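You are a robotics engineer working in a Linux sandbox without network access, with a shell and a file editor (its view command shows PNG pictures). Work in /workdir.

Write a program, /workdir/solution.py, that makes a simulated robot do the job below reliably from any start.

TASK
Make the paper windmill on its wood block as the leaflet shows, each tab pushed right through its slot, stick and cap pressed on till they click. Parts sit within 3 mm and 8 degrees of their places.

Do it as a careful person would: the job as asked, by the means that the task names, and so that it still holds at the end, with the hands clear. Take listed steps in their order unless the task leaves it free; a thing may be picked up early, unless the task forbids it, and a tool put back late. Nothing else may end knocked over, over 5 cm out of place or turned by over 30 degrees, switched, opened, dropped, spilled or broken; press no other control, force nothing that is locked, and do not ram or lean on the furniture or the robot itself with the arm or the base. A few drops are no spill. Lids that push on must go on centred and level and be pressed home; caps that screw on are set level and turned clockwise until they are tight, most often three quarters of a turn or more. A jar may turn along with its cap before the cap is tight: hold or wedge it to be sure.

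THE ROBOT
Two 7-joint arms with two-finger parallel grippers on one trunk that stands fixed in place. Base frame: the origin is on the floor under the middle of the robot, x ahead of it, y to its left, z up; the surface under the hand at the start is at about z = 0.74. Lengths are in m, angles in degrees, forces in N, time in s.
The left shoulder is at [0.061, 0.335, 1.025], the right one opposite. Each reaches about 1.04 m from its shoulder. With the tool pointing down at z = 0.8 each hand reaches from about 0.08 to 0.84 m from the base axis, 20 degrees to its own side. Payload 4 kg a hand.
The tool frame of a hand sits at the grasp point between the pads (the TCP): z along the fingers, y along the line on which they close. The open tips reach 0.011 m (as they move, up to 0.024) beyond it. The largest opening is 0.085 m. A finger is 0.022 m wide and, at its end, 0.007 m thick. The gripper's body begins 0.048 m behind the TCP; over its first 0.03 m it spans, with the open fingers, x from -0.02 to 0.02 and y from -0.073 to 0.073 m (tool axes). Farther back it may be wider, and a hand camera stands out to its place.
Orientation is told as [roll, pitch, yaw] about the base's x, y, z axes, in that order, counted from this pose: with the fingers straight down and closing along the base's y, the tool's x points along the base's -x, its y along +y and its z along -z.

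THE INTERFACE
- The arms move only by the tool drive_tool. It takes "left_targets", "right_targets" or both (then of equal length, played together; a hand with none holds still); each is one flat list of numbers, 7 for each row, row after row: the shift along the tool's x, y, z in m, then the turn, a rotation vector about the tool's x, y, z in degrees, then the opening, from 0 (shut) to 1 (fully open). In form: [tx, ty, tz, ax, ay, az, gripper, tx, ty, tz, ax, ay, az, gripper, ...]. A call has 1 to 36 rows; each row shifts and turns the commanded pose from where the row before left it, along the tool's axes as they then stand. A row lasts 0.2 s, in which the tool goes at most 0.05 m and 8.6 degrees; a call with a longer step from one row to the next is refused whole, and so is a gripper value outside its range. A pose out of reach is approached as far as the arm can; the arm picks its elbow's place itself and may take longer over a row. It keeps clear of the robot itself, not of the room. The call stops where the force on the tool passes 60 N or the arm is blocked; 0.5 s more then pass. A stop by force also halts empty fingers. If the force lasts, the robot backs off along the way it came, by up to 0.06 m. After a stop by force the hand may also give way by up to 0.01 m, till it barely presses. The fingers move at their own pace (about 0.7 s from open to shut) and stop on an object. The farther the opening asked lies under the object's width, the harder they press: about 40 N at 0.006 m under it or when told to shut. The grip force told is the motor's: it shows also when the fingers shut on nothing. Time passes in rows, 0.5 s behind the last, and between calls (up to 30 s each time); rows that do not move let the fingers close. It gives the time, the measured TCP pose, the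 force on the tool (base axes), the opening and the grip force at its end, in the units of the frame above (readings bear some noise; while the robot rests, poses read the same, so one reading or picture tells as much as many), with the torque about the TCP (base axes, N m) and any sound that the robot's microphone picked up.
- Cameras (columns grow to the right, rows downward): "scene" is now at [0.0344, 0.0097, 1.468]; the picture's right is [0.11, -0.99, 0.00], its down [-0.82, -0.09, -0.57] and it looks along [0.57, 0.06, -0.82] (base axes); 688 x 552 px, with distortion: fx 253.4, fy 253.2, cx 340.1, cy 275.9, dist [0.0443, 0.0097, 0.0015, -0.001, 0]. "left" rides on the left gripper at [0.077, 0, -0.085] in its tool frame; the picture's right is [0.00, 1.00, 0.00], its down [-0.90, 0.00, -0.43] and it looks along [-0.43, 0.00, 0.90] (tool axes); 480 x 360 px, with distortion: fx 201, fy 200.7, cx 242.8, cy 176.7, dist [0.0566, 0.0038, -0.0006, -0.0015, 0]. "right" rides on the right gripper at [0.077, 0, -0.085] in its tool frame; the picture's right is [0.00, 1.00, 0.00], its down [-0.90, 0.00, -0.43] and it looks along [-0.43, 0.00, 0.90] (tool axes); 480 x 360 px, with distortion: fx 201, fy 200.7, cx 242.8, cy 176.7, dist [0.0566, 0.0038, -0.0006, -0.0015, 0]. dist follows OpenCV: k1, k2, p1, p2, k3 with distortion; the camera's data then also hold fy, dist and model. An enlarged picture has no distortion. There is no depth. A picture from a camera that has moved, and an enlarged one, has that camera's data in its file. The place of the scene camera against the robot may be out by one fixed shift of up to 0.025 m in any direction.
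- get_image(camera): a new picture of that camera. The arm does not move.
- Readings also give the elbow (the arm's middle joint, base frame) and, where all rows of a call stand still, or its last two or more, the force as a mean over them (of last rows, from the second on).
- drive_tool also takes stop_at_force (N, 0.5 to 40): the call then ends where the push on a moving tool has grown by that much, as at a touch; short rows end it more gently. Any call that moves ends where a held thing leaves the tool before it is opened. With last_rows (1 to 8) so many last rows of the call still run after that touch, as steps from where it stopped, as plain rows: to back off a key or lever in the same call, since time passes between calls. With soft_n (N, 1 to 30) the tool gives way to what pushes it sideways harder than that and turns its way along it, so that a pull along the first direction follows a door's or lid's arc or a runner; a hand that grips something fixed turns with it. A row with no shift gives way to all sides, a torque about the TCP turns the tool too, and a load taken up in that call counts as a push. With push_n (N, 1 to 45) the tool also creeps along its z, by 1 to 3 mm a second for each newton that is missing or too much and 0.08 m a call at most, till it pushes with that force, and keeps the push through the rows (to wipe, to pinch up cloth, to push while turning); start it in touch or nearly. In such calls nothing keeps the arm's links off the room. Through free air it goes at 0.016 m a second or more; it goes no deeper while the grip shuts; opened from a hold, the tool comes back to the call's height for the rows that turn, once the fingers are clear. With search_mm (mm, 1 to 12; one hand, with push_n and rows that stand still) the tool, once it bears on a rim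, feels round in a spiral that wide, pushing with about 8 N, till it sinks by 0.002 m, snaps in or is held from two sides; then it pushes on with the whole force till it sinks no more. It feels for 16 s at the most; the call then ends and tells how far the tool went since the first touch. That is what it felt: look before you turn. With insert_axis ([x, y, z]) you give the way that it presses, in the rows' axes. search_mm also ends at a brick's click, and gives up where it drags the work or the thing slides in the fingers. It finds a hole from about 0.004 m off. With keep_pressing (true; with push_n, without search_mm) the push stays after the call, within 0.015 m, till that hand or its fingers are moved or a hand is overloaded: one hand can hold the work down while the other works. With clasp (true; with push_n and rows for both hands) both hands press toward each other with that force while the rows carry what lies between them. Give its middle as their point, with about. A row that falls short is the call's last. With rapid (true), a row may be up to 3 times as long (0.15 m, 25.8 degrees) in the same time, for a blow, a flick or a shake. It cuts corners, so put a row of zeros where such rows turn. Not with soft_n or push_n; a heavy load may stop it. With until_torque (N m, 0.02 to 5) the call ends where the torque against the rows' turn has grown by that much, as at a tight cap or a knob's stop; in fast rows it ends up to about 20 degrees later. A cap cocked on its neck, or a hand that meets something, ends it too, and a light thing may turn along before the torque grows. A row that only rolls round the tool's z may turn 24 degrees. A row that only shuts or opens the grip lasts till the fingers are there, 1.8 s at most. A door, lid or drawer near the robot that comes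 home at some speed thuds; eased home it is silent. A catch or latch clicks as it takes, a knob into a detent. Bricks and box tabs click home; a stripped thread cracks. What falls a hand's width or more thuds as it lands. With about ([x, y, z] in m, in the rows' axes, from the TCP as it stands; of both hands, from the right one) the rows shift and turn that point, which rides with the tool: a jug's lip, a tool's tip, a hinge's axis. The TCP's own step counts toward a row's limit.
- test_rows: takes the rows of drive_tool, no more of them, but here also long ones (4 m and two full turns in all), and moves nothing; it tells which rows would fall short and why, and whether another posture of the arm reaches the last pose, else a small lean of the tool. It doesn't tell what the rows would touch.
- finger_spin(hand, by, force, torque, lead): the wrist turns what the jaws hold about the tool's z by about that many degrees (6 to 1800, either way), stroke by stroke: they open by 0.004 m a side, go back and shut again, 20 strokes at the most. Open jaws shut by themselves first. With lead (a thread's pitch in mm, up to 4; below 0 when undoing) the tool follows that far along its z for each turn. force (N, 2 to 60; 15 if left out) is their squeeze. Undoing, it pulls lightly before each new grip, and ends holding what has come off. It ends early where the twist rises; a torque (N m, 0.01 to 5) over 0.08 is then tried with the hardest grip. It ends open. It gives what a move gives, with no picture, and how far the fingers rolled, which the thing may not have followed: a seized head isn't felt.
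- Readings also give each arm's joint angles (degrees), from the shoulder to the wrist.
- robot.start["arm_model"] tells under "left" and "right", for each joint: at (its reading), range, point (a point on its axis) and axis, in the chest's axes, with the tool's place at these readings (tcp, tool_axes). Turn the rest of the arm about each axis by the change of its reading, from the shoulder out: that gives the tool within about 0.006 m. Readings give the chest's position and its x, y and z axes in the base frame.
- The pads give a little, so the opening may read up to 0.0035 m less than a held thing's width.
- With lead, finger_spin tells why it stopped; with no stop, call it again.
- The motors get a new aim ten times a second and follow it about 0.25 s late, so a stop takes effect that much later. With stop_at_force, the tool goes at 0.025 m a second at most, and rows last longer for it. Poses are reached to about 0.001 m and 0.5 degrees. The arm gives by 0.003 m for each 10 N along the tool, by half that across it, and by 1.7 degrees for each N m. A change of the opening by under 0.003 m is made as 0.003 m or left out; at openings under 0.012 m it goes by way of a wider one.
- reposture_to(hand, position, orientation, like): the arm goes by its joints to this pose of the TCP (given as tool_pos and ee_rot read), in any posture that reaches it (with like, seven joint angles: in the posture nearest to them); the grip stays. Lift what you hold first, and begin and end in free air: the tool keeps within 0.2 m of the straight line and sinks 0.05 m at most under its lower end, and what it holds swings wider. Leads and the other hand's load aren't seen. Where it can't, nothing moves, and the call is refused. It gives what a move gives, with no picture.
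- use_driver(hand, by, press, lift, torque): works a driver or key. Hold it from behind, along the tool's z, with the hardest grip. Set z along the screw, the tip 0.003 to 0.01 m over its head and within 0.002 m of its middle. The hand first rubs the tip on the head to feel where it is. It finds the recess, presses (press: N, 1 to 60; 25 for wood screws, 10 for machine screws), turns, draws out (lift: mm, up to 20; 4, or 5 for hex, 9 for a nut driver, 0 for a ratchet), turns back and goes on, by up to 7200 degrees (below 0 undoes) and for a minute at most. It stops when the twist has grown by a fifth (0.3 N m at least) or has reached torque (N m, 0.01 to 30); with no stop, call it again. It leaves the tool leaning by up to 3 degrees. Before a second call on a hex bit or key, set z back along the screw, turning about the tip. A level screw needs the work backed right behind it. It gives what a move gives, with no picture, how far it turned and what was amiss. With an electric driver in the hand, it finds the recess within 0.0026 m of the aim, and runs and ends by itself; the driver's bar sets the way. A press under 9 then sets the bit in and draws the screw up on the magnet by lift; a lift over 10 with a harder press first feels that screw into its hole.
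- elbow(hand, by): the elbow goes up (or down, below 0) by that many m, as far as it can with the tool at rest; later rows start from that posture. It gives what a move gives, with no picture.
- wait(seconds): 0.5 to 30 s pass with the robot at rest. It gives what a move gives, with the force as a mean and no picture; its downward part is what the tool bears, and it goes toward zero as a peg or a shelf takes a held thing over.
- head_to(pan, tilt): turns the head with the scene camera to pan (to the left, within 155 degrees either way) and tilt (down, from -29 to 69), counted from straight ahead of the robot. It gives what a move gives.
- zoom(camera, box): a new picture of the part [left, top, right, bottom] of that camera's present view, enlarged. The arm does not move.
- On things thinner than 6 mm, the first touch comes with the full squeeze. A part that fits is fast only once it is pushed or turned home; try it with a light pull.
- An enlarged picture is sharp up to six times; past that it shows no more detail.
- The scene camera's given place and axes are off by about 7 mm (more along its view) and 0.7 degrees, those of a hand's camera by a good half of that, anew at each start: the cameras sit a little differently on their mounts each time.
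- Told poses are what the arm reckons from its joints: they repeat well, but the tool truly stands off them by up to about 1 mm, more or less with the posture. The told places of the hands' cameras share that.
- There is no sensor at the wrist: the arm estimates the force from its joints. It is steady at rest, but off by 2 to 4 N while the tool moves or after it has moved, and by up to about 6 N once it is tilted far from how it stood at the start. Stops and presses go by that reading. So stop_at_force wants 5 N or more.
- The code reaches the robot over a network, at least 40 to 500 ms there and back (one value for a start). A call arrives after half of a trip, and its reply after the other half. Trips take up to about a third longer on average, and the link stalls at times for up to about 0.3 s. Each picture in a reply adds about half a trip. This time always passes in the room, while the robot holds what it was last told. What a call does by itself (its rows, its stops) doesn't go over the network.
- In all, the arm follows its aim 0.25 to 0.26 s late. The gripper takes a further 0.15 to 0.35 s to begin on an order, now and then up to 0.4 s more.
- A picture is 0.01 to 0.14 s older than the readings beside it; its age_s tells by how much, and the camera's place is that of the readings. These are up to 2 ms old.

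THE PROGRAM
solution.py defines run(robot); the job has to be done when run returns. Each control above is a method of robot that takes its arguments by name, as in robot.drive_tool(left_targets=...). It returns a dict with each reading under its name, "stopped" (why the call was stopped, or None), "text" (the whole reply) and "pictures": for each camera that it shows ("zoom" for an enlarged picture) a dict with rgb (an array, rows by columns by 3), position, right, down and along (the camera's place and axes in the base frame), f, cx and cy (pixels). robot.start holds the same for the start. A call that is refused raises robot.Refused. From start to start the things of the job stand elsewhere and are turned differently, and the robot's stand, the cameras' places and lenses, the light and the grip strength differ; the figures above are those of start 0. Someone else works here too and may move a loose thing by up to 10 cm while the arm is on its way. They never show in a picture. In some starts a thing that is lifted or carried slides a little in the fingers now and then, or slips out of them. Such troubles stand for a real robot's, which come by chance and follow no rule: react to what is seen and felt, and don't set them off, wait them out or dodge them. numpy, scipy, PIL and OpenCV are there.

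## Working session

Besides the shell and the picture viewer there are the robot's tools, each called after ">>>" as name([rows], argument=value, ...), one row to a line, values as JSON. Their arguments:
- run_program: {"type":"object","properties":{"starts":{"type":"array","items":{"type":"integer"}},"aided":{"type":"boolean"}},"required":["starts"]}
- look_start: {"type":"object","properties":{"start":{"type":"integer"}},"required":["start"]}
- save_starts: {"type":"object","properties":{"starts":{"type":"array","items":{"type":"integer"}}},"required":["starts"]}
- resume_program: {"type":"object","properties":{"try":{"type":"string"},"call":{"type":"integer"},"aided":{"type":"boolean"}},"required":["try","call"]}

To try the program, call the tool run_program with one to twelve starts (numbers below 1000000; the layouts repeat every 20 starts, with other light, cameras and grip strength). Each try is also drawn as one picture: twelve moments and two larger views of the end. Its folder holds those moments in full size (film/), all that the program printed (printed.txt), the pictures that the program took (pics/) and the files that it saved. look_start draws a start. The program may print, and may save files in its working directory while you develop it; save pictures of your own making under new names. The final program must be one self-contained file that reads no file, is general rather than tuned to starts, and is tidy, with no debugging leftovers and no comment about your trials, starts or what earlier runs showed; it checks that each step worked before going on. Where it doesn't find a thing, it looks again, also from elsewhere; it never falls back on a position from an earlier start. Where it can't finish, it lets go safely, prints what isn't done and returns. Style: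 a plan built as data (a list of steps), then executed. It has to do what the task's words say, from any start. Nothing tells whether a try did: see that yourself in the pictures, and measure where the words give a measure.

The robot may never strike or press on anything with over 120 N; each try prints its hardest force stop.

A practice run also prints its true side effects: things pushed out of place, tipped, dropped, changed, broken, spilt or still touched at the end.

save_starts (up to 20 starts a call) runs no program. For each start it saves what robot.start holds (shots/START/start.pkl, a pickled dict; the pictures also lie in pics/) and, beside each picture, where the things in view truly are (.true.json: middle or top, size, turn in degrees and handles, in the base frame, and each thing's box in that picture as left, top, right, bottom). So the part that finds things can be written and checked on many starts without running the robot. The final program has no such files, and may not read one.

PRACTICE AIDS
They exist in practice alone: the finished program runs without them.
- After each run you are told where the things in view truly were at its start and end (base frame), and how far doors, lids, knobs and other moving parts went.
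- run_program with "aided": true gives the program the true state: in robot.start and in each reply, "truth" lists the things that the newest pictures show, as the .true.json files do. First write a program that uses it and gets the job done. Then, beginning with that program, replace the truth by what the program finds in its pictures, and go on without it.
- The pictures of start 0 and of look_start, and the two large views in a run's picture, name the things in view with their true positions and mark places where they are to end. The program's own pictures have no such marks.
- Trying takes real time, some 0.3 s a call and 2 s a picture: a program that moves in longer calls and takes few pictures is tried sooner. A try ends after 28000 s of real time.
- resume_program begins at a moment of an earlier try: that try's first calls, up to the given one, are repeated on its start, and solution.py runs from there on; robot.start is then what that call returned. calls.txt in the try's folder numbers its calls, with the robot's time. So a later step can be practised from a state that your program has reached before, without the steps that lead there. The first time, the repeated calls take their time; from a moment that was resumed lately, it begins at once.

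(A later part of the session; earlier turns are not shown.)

```bash
cd /workdir && cat src/c_vision.py
```

```text
# ---------------------------------------------------------------- the kit

# The card, in its own axes: u runs from the middle along the cut of a vane, v is a quarter turn on.
SLOT_AT, SLOT_HALF = (20.0, 10.7), (4.6, 8.1)
CHECKER_CORNERS = [(23.5, 23.5), (23.45, 70.3), (70.4, 23.5)]
VANE_HINGE, VANE_LENGTH, CARD_THICK, CARD_CORNER, CHECKER = 43.8, 35.9, 1.0, 139.5, 46.9

# The stick, along its length from the middle, and the handle, along its length from the end with the pegs.
STICK_HALF, STICK_THICK, STICK_HOLES, STICK_PIN, PIN_LENGTH = (74.6, 9.0), 2.3, (18.0, 58.0), -62.0, 34.7
HANDLE_PEGS, PEG_HEIGHT = (11.7, 51.7), 5.0

# The board's fixtures, from the middle of the card on its pad: name, middle and half sizes.
BOARD_TOP, TABLE_TOP, BLOCK_TOP = -25.0, -36.0, 15.0
FIXTURES = [((0, -120, -30.5), (170, 420, 5.5), 0), ((0, 0, -13), (52, 52, 12), 45), ((0, -300, -5), (24, 85, 20), 0),
            ((-54, 165, -19), (4, 20, 6), 0), ((49.5, 165, -19), (4, 20, 6), 0),
            ((0, 240, -21), (2, 2, 5), 0), ((-70, 240, -21), (2, 2, 5), 0)]

# `bare` is how much of a part's foot the fingers leave free.
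Kind = namedtuple("Kind", "name width height bare")
BEAD, CAP = Kind("bead", 18.0, 12.0, 2.0), Kind("cap", 16.0, 18.0, 4.0)

# A bead or the cap as seen: its middle, and whether it is "upright", "upside down" or "lying" along an azimuth.
Part = namedtuple("Part", "kind middle stance azimuth")


def quarter_turned(frame, quarters):
    return Frame(frame.origin, frame.axes @ turned(UP * 90 * quarters))


def ridge_of(vane_angle):
    """Where the hinge between a vane and its tip is, as (u, z)."""
    return vec(VANE_HINGE, 0) + VANE_LENGTH * polar(vane_angle)


def tip_plane(vane, vane_angle, tip_angle):
    """The frame of a folded tip, in which its points keep the (u, v) that they have on the flat card."""
    u, z = ridge_of(vane_angle) - (VANE_HINGE + VANE_LENGTH) * polar(vane_angle + tip_angle)
    return Frame(within(vane, u, 0, z), vane.axes @ turned(vec(0, -vane_angle - tip_angle, 0)))


def turned_nearest(card, azimuth):
    """The same card, counted from the vane that points most nearly that way."""
    return quarter_turned(card, round(wrap(azimuth - facing(card)) / 90))


# ---------------------------------------------------------------- finding things in pictures

def grid(half, grain):
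    n = np.round(np.broadcast_to(half, 2) / grain).astype(int)
    return np.meshgrid(np.arange(-n[0], n[0] + 1) * grain, np.arange(-n[1], n[1] + 1) * grain)


def soft(depth, grain):
    """A shape from how deep each point lies inside it, with edges one grain wide."""
    return np.clip(0.5 + depth / grain, 0, 1)


def peak(before, top, after):
    return (before - after) / (2 * (before - 2 * top + after) - 1e-9)


def match(view, frame, shape, half, channel, slack, grain, either_sign=False):
    """Slide a shape over the frame's plane by up to `slack`; returns its best place and the correlation there."""
    plan = view.plan(frame.origin, np.add(half, slack), grain, frame.axes)
    pattern = soft(shape(*grid(half, grain)), grain).astype(np.float32)
    if not plan.seen.any():
        return frame.origin, 0.0
    image = np.where(plan.seen, channel(plan.rgb), np.median(channel(plan.rgb)[plan.seen]))
    image = image + 1e-3 * (np.indices(image.shape).sum(0) % 2)
    scores = cv2.matchTemplate(image.astype(np.float32), pattern, cv2.TM_CCOEFF_NORMED)
    scores = np.abs(scores) if either_sign else scores
    row, column = np.unravel_index(scores.argmax(), scores.shape)
    if not (0 < row < scores.shape[0] - 1 and 0 < column < scores.shape[1] - 1):
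        return frame.origin, 0.0
    place = plan.point(column + peak(*scores[row, column - 1:column + 2]) + pattern.shape[1] // 2,
                       row + peak(*scores[row - 1:row + 2, column]) + pattern.shape[0] // 2)
    return place, scores[row, column]


def search(view, near, azimuths, shape, half, channel, slack, grain):
    """The best level frame for a shape among these azimuths, and the correlation there."""
    found = [match(view, level_frame(near, a), shape, half, channel, slack, grain) for a in azimuths]
    scores = [score for _, score in found]
    best = int(np.argmax(scores))
    fine = peak(*scores[best - 1:best + 2]) * (azimuths[1] - azimuths[0]) if 0 < best < len(scores) - 1 else 0
    return level_frame(found[best][0], azimuths[best] + fine), scores[best]


def ink(rgb):
    """1 where the picture is much less blue than the card, 0 on the card."""
    return np.clip((0.75 - rgb[..., 2] / max(np.percentile(rgb[..., 2], 80), 1)) / 0.35, 0, 1)


def red_ink(rgb):
    return np.clip((rgb[..., 0] - rgb[..., 2]) / (rgb[..., 0] + rgb[..., 2] + 10) / 0.3, 0, 1)


def brightness(rgb):
    return rgb[..., 0] / 255


def pale(rgb):
    """1 on pale wood, 0 on the board and on dark wood."""
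    return np.clip((rgb[..., 1] / max(np.percentile(rgb[..., 1], 90), 1) - 0.5) / 0.3, 0, 1)


def greenness(rgb):
    return rgb[..., 1] / 255


def colour_of(kind, rgb):
    """Above 0 where the picture has the colour of a bead or of the cap."""
    r, g, b = np.moveaxis(rgb, -1, 0)
    if kind is BEAD:
        return np.minimum((b - g) / (b + g + 15) - 0.12, (b - r) / (b + r + 15) - 0.1)
    return np.minimum((g - b) / (g + b + 15) - 0.42, g / (r + 15) - 0.5)


def slot_shape(u, v):
    return np.minimum(SLOT_HALF[0] - np.abs(u), SLOT_HALF[1] - np.abs(v))


def corner_shape(u, v):
    return np.abs(u) - np.abs(v)


def hub_shape(x, y):
    return np.max([slot_shape(u - SLOT_AT[0], v - SLOT_AT[1]) for u, v in ((x, y), (y, -x), (-x, -y), (-y, x))], 0)


def stick_shape(x, y):
    return STICK_HALF[1] - np.hypot(np.maximum(np.abs(x) - STICK_HALF[0] + STICK_HALF[1], 0), y)


def hole_shape(x, y):
    return np.hypot(x, y) - 2.2


def find_hub(view, near, slack):
    """The card's frame from its four slots, sought on the level of `near`; its turn is known up to quarter turns."""
    card, score = max((search(view, near, np.arange(0, 90, 4.5), hub_shape, 28, channel, slack, 0.8) for channel in (ink, red_ink)),
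                      key=lambda found: found[1])
    return card if score > 0.5 else None


def card_marks(view, card, slack):
    """The slots and checker corners that are in view: their places on the card and in the picture."""
    marks = []
    for quarter, spot in product(range(4), [SLOT_AT, *CHECKER_CORNERS]):
        axes = quarter_turned(card, quarter).axes
        frame = Frame(within(Frame(card.origin, axes), *spot), axes)
        if not view.plan(frame.origin, 8, 8, axes).seen.all():
            continue
        point, score = (match(view, frame, slot_shape, np.add(SLOT_HALF, 2.5), ink, slack, 0.25) if spot == SLOT_AT else
                        match(view, frame, corner_shape, 5.5, brightness, slack, 0.25, either_sign=True))
        if score > 0.75:
            marks.append((turned(UP * 90 * quarter) @ vec(*spot, 0), view.project(point)))
    return marks


def fit_card(views, guesses, calibrate=False, level=True):
    """The card's frame from pictures of it, and with `calibrate` also how the camera sits on its hand."""
    card, mount = guesses[0], views[0].mount

    def unpack(x):
        return Frame(card.origin + x[:3], turned(x[3:6] * vec(not level, not level, 1)) @ card.axes), mount + x[6:] * calibrate

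    def misfit(x):
        frame, seat = unpack(x)
        errors = []
        for view, seen in zip(views, marks):
            points = frame.origin + np.array([spot for spot, _ in seen]) @ frame.axes.T
            scale = np.linalg.norm(frame.origin - view.origin) / view.matrix[0, 0]
            errors += list((view.remounted(seat).project(points) - np.array([pixel for _, pixel in seen])).ravel() * scale)
        return np.r_[errors, x * 1e-3]

    for slack in (4.5, 2.0):
        marks = [card_marks(view, guess, slack) for view, guess in zip(views, guesses)]
        if min(map(len, marks)) < 4:
            raise Failed("too little of the card is in view")
        fit = least_squares(misfit, np.zeros(12), loss="soft_l1", f_scale=0.3)
        card, mount = unpack(fit.x)
        views, guesses = [view.remounted(mount) for view in views], [card] * len(views)
    if np.median(np.abs(fit.fun[:-12])) > 0.6:
        raise Failed("the pictures of the card do not agree")
    return card, mount


def chequered(view, frame, us, vs):
    """How well a part of the card shows its checker pattern, from 0 to 1, if it lies in that frame."""
    u, v = np.array([(u, v) for u in range(*us, 2) for v in range(*vs, 2) if u + abs(v) < CARD_CORNER - 4]).T
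    pixels = view.project(frame.origin + np.outer(u, frame.axes[:, 0]) + np.outer(v, frame.axes[:, 1]))
    seen = ((pixels >= 0) & (pixels <= np.array(view.rgb.shape[1::-1]) - 1)).all(1)
    if seen.mean() < 0.6:
        return 0.0
    shades = ndimage.map_coordinates(view.rgb[..., 0].astype(float), pixels[seen].T[::-1], order=1)
    pattern = np.clip(8 * np.sin(np.pi * (u + v) / CHECKER) * np.sin(np.pi * (u - v) / CHECKER), -1, 1)
    return abs(np.corrcoef(shades + 1e-3 * v[seen], pattern[seen])[0, 1])


def find_turn(view, card):
    """The card on the pin, turned to where the four strips that never fold are seen."""
    def fit(frame):
        return sum(chequered(view, quarter_turned(frame, quarter), (47, 100), (-40, -3)) ** 4 for quarter in range(4))

    for offsets in (np.arange(-42, 43, 3.0), np.arange(-2, 2.1, 0.5)):
        card = max((level_frame(card.origin, facing(card) + off) for off in offsets), key=fit)
    return card if fit(card) > 0.15 else None


def tucked(view, vane):
    """Whether the vane's tip is seen where it lies when its tab is through the slot."""
    return max(chequered(view, tip_plane(vane, *angles), (83, 120), (4, 56)) for angles in ((74, 152), (80, 149), (85, 146))) > 0.72


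def find_pin_in_hub(view, card):
    """The pin, seen from straight above as a pale disc in the card's dark, square hole."""
    def shape(u, v):
        return np.maximum(np.maximum(np.abs(u), np.abs(v)) - 2.4, 1.7 - np.hypot(u, v))

    pin, score = match(view, card, shape, 4, brightness, 5, 0.1)
    note("pin in hub", pin - card.origin, score)
    return pin if score > 0.45 else None


def find_holes(view, stick, slack):
    """The stick's frame, on its top face, from its two holes; their spacing tells how far away it is."""
    found = [match(view, Frame(within(stick, x, 0), stick.axes), hole_shape, 4.5, greenness, slack, 0.1) for x in STICK_HOLES]
    (near, far), scores = zip(*found)
    scale = (STICK_HOLES[1] - STICK_HOLES[0]) / np.linalg.norm(far - near)
    if min(scores) < 0.7 or abs(scale - 1) > 0.15:
        return None
    near, far = (view.origin + (hole - view.origin) * scale for hole in (near, far))
    return level_frame(near - unit(far - near) * STICK_HOLES[0], azimuth_of(far - near))


def find_stick(view, near, slack):
    """The stick's frame wherever it lies within `slack` of `near`; x runs from the pin to the holes."""
    stick, score = search(view, near, np.arange(0, 180, 3.0), stick_shape, np.add(STICK_HALF, 6), pale, slack, 1.2)
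    if score < 0.55:
        return None
    return find_holes(view, stick, 7) or find_holes(view, quarter_turned(stick, 2), 7)


def edge(view, frame, u, v, towards, reach, lanes):
    """Near (u, v), where the picture brightens most on a way that runs at the angle `towards` in the frame."""
    plan = view.plan(within(frame, u, v), (reach, lanes[1]), 0.1, frame.axes @ turned(UP * towards))
    profile = greenness(plan.rgb)[np.abs(plan.y[:, 0]) >= lanes[0]].mean(0)
    return plan.point(np.argmax(ndimage.gaussian_filter1d(profile, 4, order=1, mode="nearest")), plan.middle[1])


def find_handle(view, guess):
    """The frame of the handle's top at its end with the pegs; x runs along the handle."""
    def shape(x, y):
        return np.minimum(x + 12, 5 - np.abs(y))

    frame, score = search(view, within(guess, 12, 0), facing(guess) + np.arange(-15, 16, 3.0), shape, (24, 10), greenness, 30, 0.8)
    frame = Frame(edge(view, frame, -12, 0, 0, 20, (2.6, 4.2)), frame.axes)
    near, far = ((edge(view, frame, u, -5, 90, 2.5, (0, 4)) + edge(view, frame, u, 5, -90, 2.5, (0, 4))) / 2 for u in (5, 60))
    frame = level_frame(near, azimuth_of(far - near))
    return Frame(edge(view, frame, -5, 0, 0, 3, (2.6, 4.2)), frame.axes) if score > 0.7 else None


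def find_pin(view, stick):
    """The foot of the pin, from the round end of the stick beside it."""
    def shape(x, y):
        return stick_shape(x + STICK_PIN, y)

    pin, score = match(view, Frame(within(stick, STICK_PIN, 0), stick.axes), shape, (16, 13), greenness, 5, 0.15)
    return pin if score > 0.7 else None


def blobs(view, kind, near, half, grain):
    """Patches with the colour and about the size of a bead or the cap, as (middle, mask, plan), nearest first."""
    plan = view.plan(near, half, grain)
    mask = ndimage.binary_opening((colour_of(kind, plan.rgb) > 0) & plan.seen, iterations=max(1, int(0.8 / grain)))
    labels, count = ndimage.label(mask)
    found = []
    for label in range(1, count + 1):
        points = np.argwhere(labels == label)[:, ::-1]
        if 60 < len(points) * grain ** 2 < 1200:
            hull = cv2.fillConvexPoly(np.zeros(mask.shape, np.uint8), cv2.convexHull(points), 1) > 0
            found.append((plan.point(*ndimage.center_of_mass(hull)[::-1]), hull, plan))
    return sorted(found, key=lambda blob: np.linalg.norm(blob[0] - near))


def describe(view, kind, middle):
    """How a bead or the cap stands, from a picture taken straight above it."""
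    found = blobs(view, kind, middle, 20, 0.15)
    if not found:
        return None
    _, hull, plan = found[0]
    points = np.argwhere(hull)[:, ::-1].astype(np.float32)
    if hull.sum() > 0.87 * np.pi * cv2.minEnclosingCircle(points)[1] ** 2:
        row, column = ndimage.center_of_mass(hull)
        radius = np.hypot(plan.x - plan.x[0, int(column)], plan.y - plan.y[int(row), 0])
        holed = np.median(plan.rgb[radius < 1.2].sum(-1)) < 0.6 * np.median(plan.rgb[abs(radius - 5) < 1].sum(-1))
        return Part(kind, middle, "upside down" if kind is CAP and holed else "upright", 0.0)
    _, (length, breadth), azimuth = cv2.minAreaRect(points)
    return Part(kind, middle, "lying", azimuth if (length > breadth) == (kind.height > kind.width) else azimuth + 90)
```

```bash
cd /workdir && cat src/d_job.py
```

```text
# ---------------------------------------------------------------- the work place

PARKED = Pose(vec(400, -450, 1050), attitude(0, 0, 90), 85.0)
TABLE_HEIGHT = 740.0
# With this lean, a hand's camera looks straight down on what is between the fingertips.
LEAN, PLACING_AZIMUTH = 37.0, 100.0
# A part is taken with one of these leans and put down with the other, which gives it a quarter turn.
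TURNING_LEANS, TURNING_BACK = (55.0, -35.0), 5.0


def insist(found, what):
    if found is None:
        raise Failed(f"{what} was not found")
    return found


class Job:
    """The two hands and what has been found out about the work so far."""

    def __init__(self, robot):
        self.link = Link(robot)
        self.left, self.right = Hand(self.link, "left"), Hand(self.link, "right")
        self.board = self.card = self.hub = self.handle = self.stick = self.pin = None
        self.loose, self.creased = [], set()

    @property
    def clear_height(self):
        return self.board.origin[2] + 105

    def floor_under(self, point):
        """The height of the table or of the fixture under a point."""
        tops = [middle[2] + half[2] for middle, half, azimuth in FIXTURES
                if (np.abs(relative(level_frame(vec(*middle), azimuth), relative(self.board, point))) < np.add(half, 3))[:2].all()]
        return self.board.origin[2] + max([TABLE_TOP, *tops])

    def obstacles(self, floor, apart_from):
        """What stands above the level `floor`, as boxes; a loose part at `apart_from` is left out."""
        boxes = [Box(level_frame(within(self.board, *middle), facing(self.board) + azimuth), half) for middle, half, azimuth in FIXTURES]
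        boxes.append(Box(level_frame(self.card.origin - UP * 30, facing(self.card) + 45), (101, 101, 31 + 40 * bool(self.creased))))
        boxes += [Box(level_frame(part.middle, turn), (9, 3.8, 9)) for part in self.loose for turn in (0, 45, 90, 135)
                  if np.linalg.norm(flat(part.middle - apart_from)) > 12]
        return [box for box in boxes if box.frame.origin[2] + box.half[2] > floor + 0.5]

    def look_down(self, hand, point, rot, radius, distance=175.0, aside=0.0):
        """An enlarged picture of a point from straight above it, or from a little aside."""
        goal = hand.viewpoint(point + UP * distance + aside, rot, 60.0)
        near = np.linalg.norm(flat(goal.tip - hand.pose.tip)) < 100 and np.linalg.norm(rotvec_of(rot @ hand.rot.T)) < 10
        hand.travel(goal, -np.inf if near else self.clear_height)
        return hand.look(point, radius)

    def surveys(self):
        """Wide pictures of the place of the loose parts first, then of the rest of the table."""
        for x, y, azimuth in ((0, 200, 90), (30, 230, 130), (0, -20, 90), (0, -240, 90), (-60, 200, 60)):
            eye = within(self.board, x, y, 350)
            self.left.travel(self.left.viewpoint(eye, attitude(azimuth, 14)), self.clear_height)
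            view = self.left.snap()
            under = at_height(eye, self.board.origin[2] + BOARD_TOP + 7)
            self.loose = [Part(kind, middle, None, 0.0) for kind in (BEAD, CAP) for middle, _, _ in blobs(view, kind, under, 280, 1.0)
                          if self.pin is None or np.linalg.norm(flat(view.towards(middle, self.pin[2] + 15) - self.pin)) > 25]
            yield view


def calibrate(hand, card, attitudes, height):
    """Look at the card from several sides, to learn where it is and how the camera sits on the hand."""
    views, guesses = [], []
    for rot in attitudes:
        pose = hand.viewpoint(card.origin, rot)
        _, down, along = hand.eye(pose)[1].T
        hand.travel(shifted(pose, -220 * unit(along - 0.15 * down)), height)
        view = hand.look(card.origin, 85)
        found = find_hub(view, card.origin, 45)
        if found is not None:
            card = turned_nearest(found, facing(card))
            views.append(view)
            guesses.append(card)
    if len(views) < len(attitudes) - 1:
        raise Failed(f"the {hand.side} camera did not see the card")
    card, hand.mount = fit_card(views, guesses, calibrate=True)
    return card


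def sight_card(job):
    """Roughly where the card lies, from the head or else from the left hand."""
    near = vec(500, 60, TABLE_HEIGHT - TABLE_TOP)
    for box in ([190, 190, 490, 380], [100, 130, 400, 370], [290, 130, 590, 370]):
        card = find_hub(View(job.link.call("zoom", camera="scene", box=box)["pictures"]["zoom"]), near, 250)
        if card is not None:
            return card
    for y in (0, 150, -150):
        card = find_hub(job.look_down(job.left, near + vec(0, y, 0), attitude(110, 20), 200, 300), near + vec(0, y, 0), 200)
        if card is not None:
            return card
    raise Failed("the card was not found")


def find_work(job):
    job.right.travel(PARKED)
    card = turned_nearest(sight_card(job), -45)
    job.left.joints.left_bound = card.origin[1] + 440
    job.card = calibrate(job.left, card, [attitude(90, 30, 0), attitude(0, 0, 90), attitude(0, 0, 0), attitude(0, 0, -90), attitude(80, 35)], -np.inf)
    job.board = level_frame(job.card.origin, facing(job.card) + 45)


# ---------------------------------------------------------------- the stick

def see_handle(job, lean):
    handle = job.handle or level_frame(within(job.board, 0, -308, BLOCK_TOP), facing(job.board) - 90)
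    for distance, radius in ((175, 45), (260, 90), (175, 45)):
        view = job.look_down(job.left, within(handle, 32, 0), attitude(facing(handle) + 180, lean), radius, distance)
        found = find_handle(view, handle)
        if found is not None and distance < 200 and np.linalg.norm(found.origin - handle.origin) < 10:
            return found
        handle = found or handle
    raise Failed("the handle was not found")


def stick_on(handle):
    return Frame(within(handle, HANDLE_PEGS[0] - STICK_HOLES[0], 0, STICK_THICK), handle.axes)


def stick_grip(stick, lean, depth):
    """The hand across the stick between its holes, its lowest corner `depth` under the stick's top."""
    rot = attitude(facing(stick) + 180, lean)
    return Pose(within(stick, 30, 0, -depth) + 11 * rot[:, 0], rot, 12.0)


def see_stick(job):
    for view in job.surveys():
        stick = find_stick(view, within(job.board, 0, 165, -12), 130)
        if stick is not None:
            return stick
    raise Failed("the stick was not found")


def set_stick(job):
    """Take the stick and set its holes over the handle's pegs."""
    hand = job.left
    stick = see_stick(job)
    rough = stick_on(level_frame(within(job.board, 0, -308, BLOCK_TOP), facing(job.board) - 90))
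    lean = max((15, 20, 25, 30, 35), key=lambda a: min(hand.joints.ease(stick_grip(stick, a, 0), stick_grip(rough, a, 0)), 25) - a / 4)
    job.handle = job.handle or see_handle(job, lean)
    view = job.look_down(hand, within(stick, 38, 0), attitude(facing(stick) + 180, lean), 40, 165)
    stick = insist(find_holes(view, stick, 12), "the stick")
    note("stick", stick.origin, facing(stick), "lean", lean)
    grip = stick_grip(stick, lean, STICK_THICK + 2)
    hand.settle(shifted(opened(grip, 30), UP * 10))
    hand.bear_down(opened(grip, 30), 3)
    hand.take(grip.gap, 2 * STICK_HALF[1], "the stick")
    held, goal = hand.pose, stick_on(job.handle)
    hand.rise(20, 5)
    for miss in ((0, 0), (0.5, 0), (-0.5, 0)):
        hand.travel(shifted(carrying(held, stick, goal), goal.axes @ vec(0, 36, 22)), goal.origin[2] + 22)
        guess = carried(stick, held, hand.pose)
        stick, held = insist(find_holes(hand.look(within(guess, 38, 0), 35), guess, 8), "the stick in the hand"), hand.pose
        note("in hand", relative(guess, stick.origin), facing(stick) - facing(guess))
        stick = stick._replace(origin=at_height(stick.origin, guess.origin[2]))
        seat = shifted(carrying(held, stick, goal), goal.axes @ vec(*miss, 0))
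        hand.settle(shifted(seat, UP * 8))
        left = hand.bear_down(seat)
        note("stick down", hand.pose.tip - seat.tip, hand.reading("wrist_force"), job.link.clicks)
        if left < 3.9:
            hand.rise(0.5)
            hand.release(28)
            hand.rise(12)
            return
        hand.rise(15, 5)
    raise Failed("the stick did not go over the pegs")


def press_stick(job):
    stick = stick_on(job.handle)
    press_home(job, within(stick, 38, 0), job.left.rot, "the stick")


def locate_pin(job):
    stick = stick_on(job.handle)
    for azimuth in (PLACING_AZIMUTH, PLACING_AZIMUTH + 30):
        job.pin = find_pin(job.look_down(job.left, within(stick, STICK_PIN, 0), attitude(azimuth, LEAN), 30), stick)
        if job.pin is not None:
            note("pin", job.pin, relative(stick, job.pin))
            return
    raise Failed("the pin was not found")


def press_home(job, top, rot, what):
    """Press straight down with the shut fingers until it clicks; `top` is where the pressed spot ends up."""
    hand, before = job.left, job.link.clicks
    home = Pose(top + 11 * rot[:, 0], rot, 0.0)
    hand.grip(0)
    hand.settle(shifted(home, UP * 8))
    for depth in (5, 7, 8.5, 10):
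        hand.move(*[shifted(home, -UP * depth)] * 3, step=2.5)
        note("press", depth, hand.pose.tip - home.tip, hand.reading("wrist_force"), job.link.clicks)
        if job.link.clicks > before:
            break
    hand.go(shifted(home, UP * 8), shifted(home, UP * 30))
    if job.link.clicks == before:
        raise Failed(f"{what} did not click")


# ---------------------------------------------------------------- the beads and the cap

def part_grip(job, part, azimuth, lean, back=0.0, lift=0.0):
    """The hand on a part, its lowest corner `back` from the part's middle towards the wrist."""
    rot, side = attitude(azimuth, lean), np.sign(lean)
    corner = at_height(part.middle, job.floor_under(part.middle) + part.kind.bare + lift) + side * back * heading(azimuth)
    return Pose(corner + side * 11 * rot[:, 0], rot, part.kind.width - 6)


def best_grip(job, part, stances, backs=(0, 3, 6)):
    """Among these (azimuth, lean), the grip with most room for hand and arm: (merit, pose, azimuth, lean)."""
    boxes, rated = job.obstacles(job.floor_under(part.middle), part.middle), []
    for azimuth, lean in stances:
        grips = {(back, lift): part_grip(job, part, azimuth, lean, back, lift) for back in backs for lift in (0, 2.5)}
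        room, grip = max(((min(clearance(opened(grip, part.kind.width + 10), boxes), 4) - (back - backs[0]) / 6 - lift / 3, grip)
                          for (back, lift), grip in grips.items()), key=lambda rating: rating[0])
        ease = job.left.joints.ease(grip, shifted(grip, UP * 60))
        rated.append((min(room, ease / 4) + min(ease, 30) / 30 - abs(wrap(azimuth - PLACING_AZIMUTH)) / 400, grip, azimuth, lean))
    return max(rated, key=lambda rating: rating[0])


def upright_grip(job, part):
    return best_grip(job, part, [(azimuth, LEAN) for azimuth in range(-180, 180, 15)])


def inspect(job, part):
    """Look at a part from straight above, to learn exactly where and how it stands."""
    rot, near = upright_grip(job, part)[1].rot, part.middle
    for radius in (28, 60, 28):
        near = at_height(near, job.floor_under(near) + 8)
        view = job.look_down(job.left, near, rot, radius)
        found = blobs(view, part.kind, near, radius, 0.25)
        if found and radius < 30 and np.linalg.norm(found[0][0] - near) < 8:
            seen = insist(describe(view, part.kind, found[0][0]), f"the {part.kind.name}")
            height = part.kind.width if seen.stance == "lying" else part.kind.height
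            return seen._replace(middle=at_height(seen.middle, job.floor_under(seen.middle) + height / 2))
        near = found[0][0] if found else near
    raise Failed(f"the {part.kind.name} was not found")


def find_part(job, kind):
    """The loose part of this kind that is easiest to take."""
    for _ in job.surveys():
        found = [part for part in job.loose if part.kind is kind]
        if found:
            return inspect(job, max(found, key=lambda part: upright_grip(job, part)[0]))
    raise Failed(f"the {kind.name} was not found")


def take(job, part, grip):
    """Shut the fingers on a part and lift it."""
    hand, ready = job.left, opened(grip, part.kind.width + 10)
    near = np.linalg.norm(flat(ready.tip - hand.pose.tip)) < 30 and np.linalg.norm(rotvec_of(ready.rot @ hand.rot.T)) < 5
    hand.travel(shifted(ready, UP * 20), -np.inf if near else job.clear_height)
    if hand.feel(ready, step=4):
        raise Failed(f"something is in the way beside the {part.kind.name}")
    hand.settle(ready)
    hand.take(grip.gap, part.kind.width, f"the {part.kind.name}")
    note("take", hand.pose.tip - grip.tip, hand.width)
    hand.rise(30)
    return hand.taken_at


def turning_place(job, part):
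    """A free spot on the board, and an azimuth, at which the hand can lean far either way."""
    rated = []
    for x, y in product((-90, 0, 90), (-160, 215, 265)):
        spot = part._replace(middle=within(job.board, x, y, BOARD_TOP + 8))
        boxes = job.obstacles(spot.middle[2] - 8, part.middle)
        for azimuth in range(0, 360, 30):
            grips = [opened(part_grip(job, spot, azimuth, lean, TURNING_BACK), 45) for lean in TURNING_LEANS]
            if min(clearance(grip, boxes) for grip in grips) > 8 and clearance(Pose(spot.middle, DOWNWARD, 20.0), boxes) > 8:
                rated.append((min(job.left.joints.ease(*grips), 25) - np.linalg.norm(spot.middle - part.middle) / 100, spot, azimuth))
    if not rated:
        raise Failed(f"there is no room to turn the {part.kind.name} over")
    return max(rated, key=lambda rating: rating[0])[1:]


def stand_up(job, part):
    """Turn a part over, a quarter turn at a time, until it stands upright."""
    hand, known = job.left, None
    for _ in range(6):
        if part.stance == "upright":
            return part
        azimuths = range(0, 360, 15) if part.stance != "lying" else (part.azimuth, part.azimuth + 180)
        stances = [(a, lean) for a in azimuths for lean in TURNING_LEANS
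                   if known is None or part.stance != "lying" or heading(a) @ known * lean > 0]
        merit, grip, _, lean = best_grip(job, part, stances, (TURNING_BACK,))
        end_lean = sum(TURNING_LEANS) - lean
        if merit < 1:
            merit, grip, _, lean = best_grip(job, part, [(a, lean) for a in azimuths for lean in (10, 25)])
            end_lean = lean
        spot, azimuth = turning_place(job, part)
        note("turn", merit, lean, end_lean, spot.middle, azimuth)
        held = take(job, part, grip)
        rot = attitude(azimuth, end_lean)
        down = Pose(spot.middle + rot @ held.rot.T @ (held.tip - part.middle), rot, held.gap)
        drop = max(part.kind.height, part.kind.width) / 2
        low = min(outline(down)[:, 2].min(), spot.middle[2] - drop)
        down = shifted(down, UP * (job.floor_under(spot.middle) - low))
        hand.travel(shifted(down, UP * 6), job.clear_height)
        hand.feel(shifted(down, -UP * 3), 8)
        hand.rise(1)
        hand.release(part.kind.width + 10)
        hand.rise(30)
        turn = rot @ held.rot.T
        known = turn @ (-UP if part.stance == "upside down" else known) if part.stance == "upside down" or known is not None else None
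        part = inspect(job, spot)
    raise Failed(f"the {part.kind.name} could not be stood upright")


def see_held(job, part, held):
    """Where the middle of the part in the hand now is."""
    hand = job.left
    guess = carried(level_frame(part.middle, 0), held, hand.pose).origin
    top = guess + UP * (part.kind.height / 2 - 1)
    found = blobs(hand.look(top, 22), part.kind, top, 16, 0.15)
    if not found or not hand.holds(part.kind.width):
        raise Failed(f"the {part.kind.name} has slipped out of the fingers")
    note("held", found[0][0] - top, found[0][1].sum() * 0.15 ** 2)
    return at_height(found[0][0], guess[2])


def thread_part(job, kind, rest):
    """Put a part on the pin; its foot ends `rest` above the stick."""
    hand = job.left
    part = stand_up(job, find_part(job, kind))
    held = take(job, part, upright_grip(job, part)[1])
    seat = job.pin + UP * (rest + kind.height / 2)
    entry = PIN_LENGTH - rest
    rot = attitude(PLACING_AZIMUTH, LEAN)
    goal = Pose(seat + rot @ held.rot.T @ (held.tip - part.middle), rot, held.gap)
    hand.travel(shifted(goal, UP * (entry + 8)), job.clear_height)
    goal = shifted(hand.pose, seat - see_held(job, part, held))
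    hand.settle(shifted(goal, UP * (entry + 2)))
    left = hand.bear_down(shifted(goal, UP * (entry - 5)))
    note("entered", left, hand.pose.tip - goal.tip - UP * entry, hand.reading("wrist_force"))
    if left > 3:
        raise Failed(f"the {kind.name} did not go on the pin")
    touched = hand.feel(shifted(hand.pose, UP * (goal.tip[2] + 0.5 - hand.pose.tip[2])), 12, 3)
    note("down", touched, hand.pose.tip - goal.tip, hand.reading("wrist_force"), job.link.clicks)
    hand.release(kind.width + 5)
    hand.rise(45)
```

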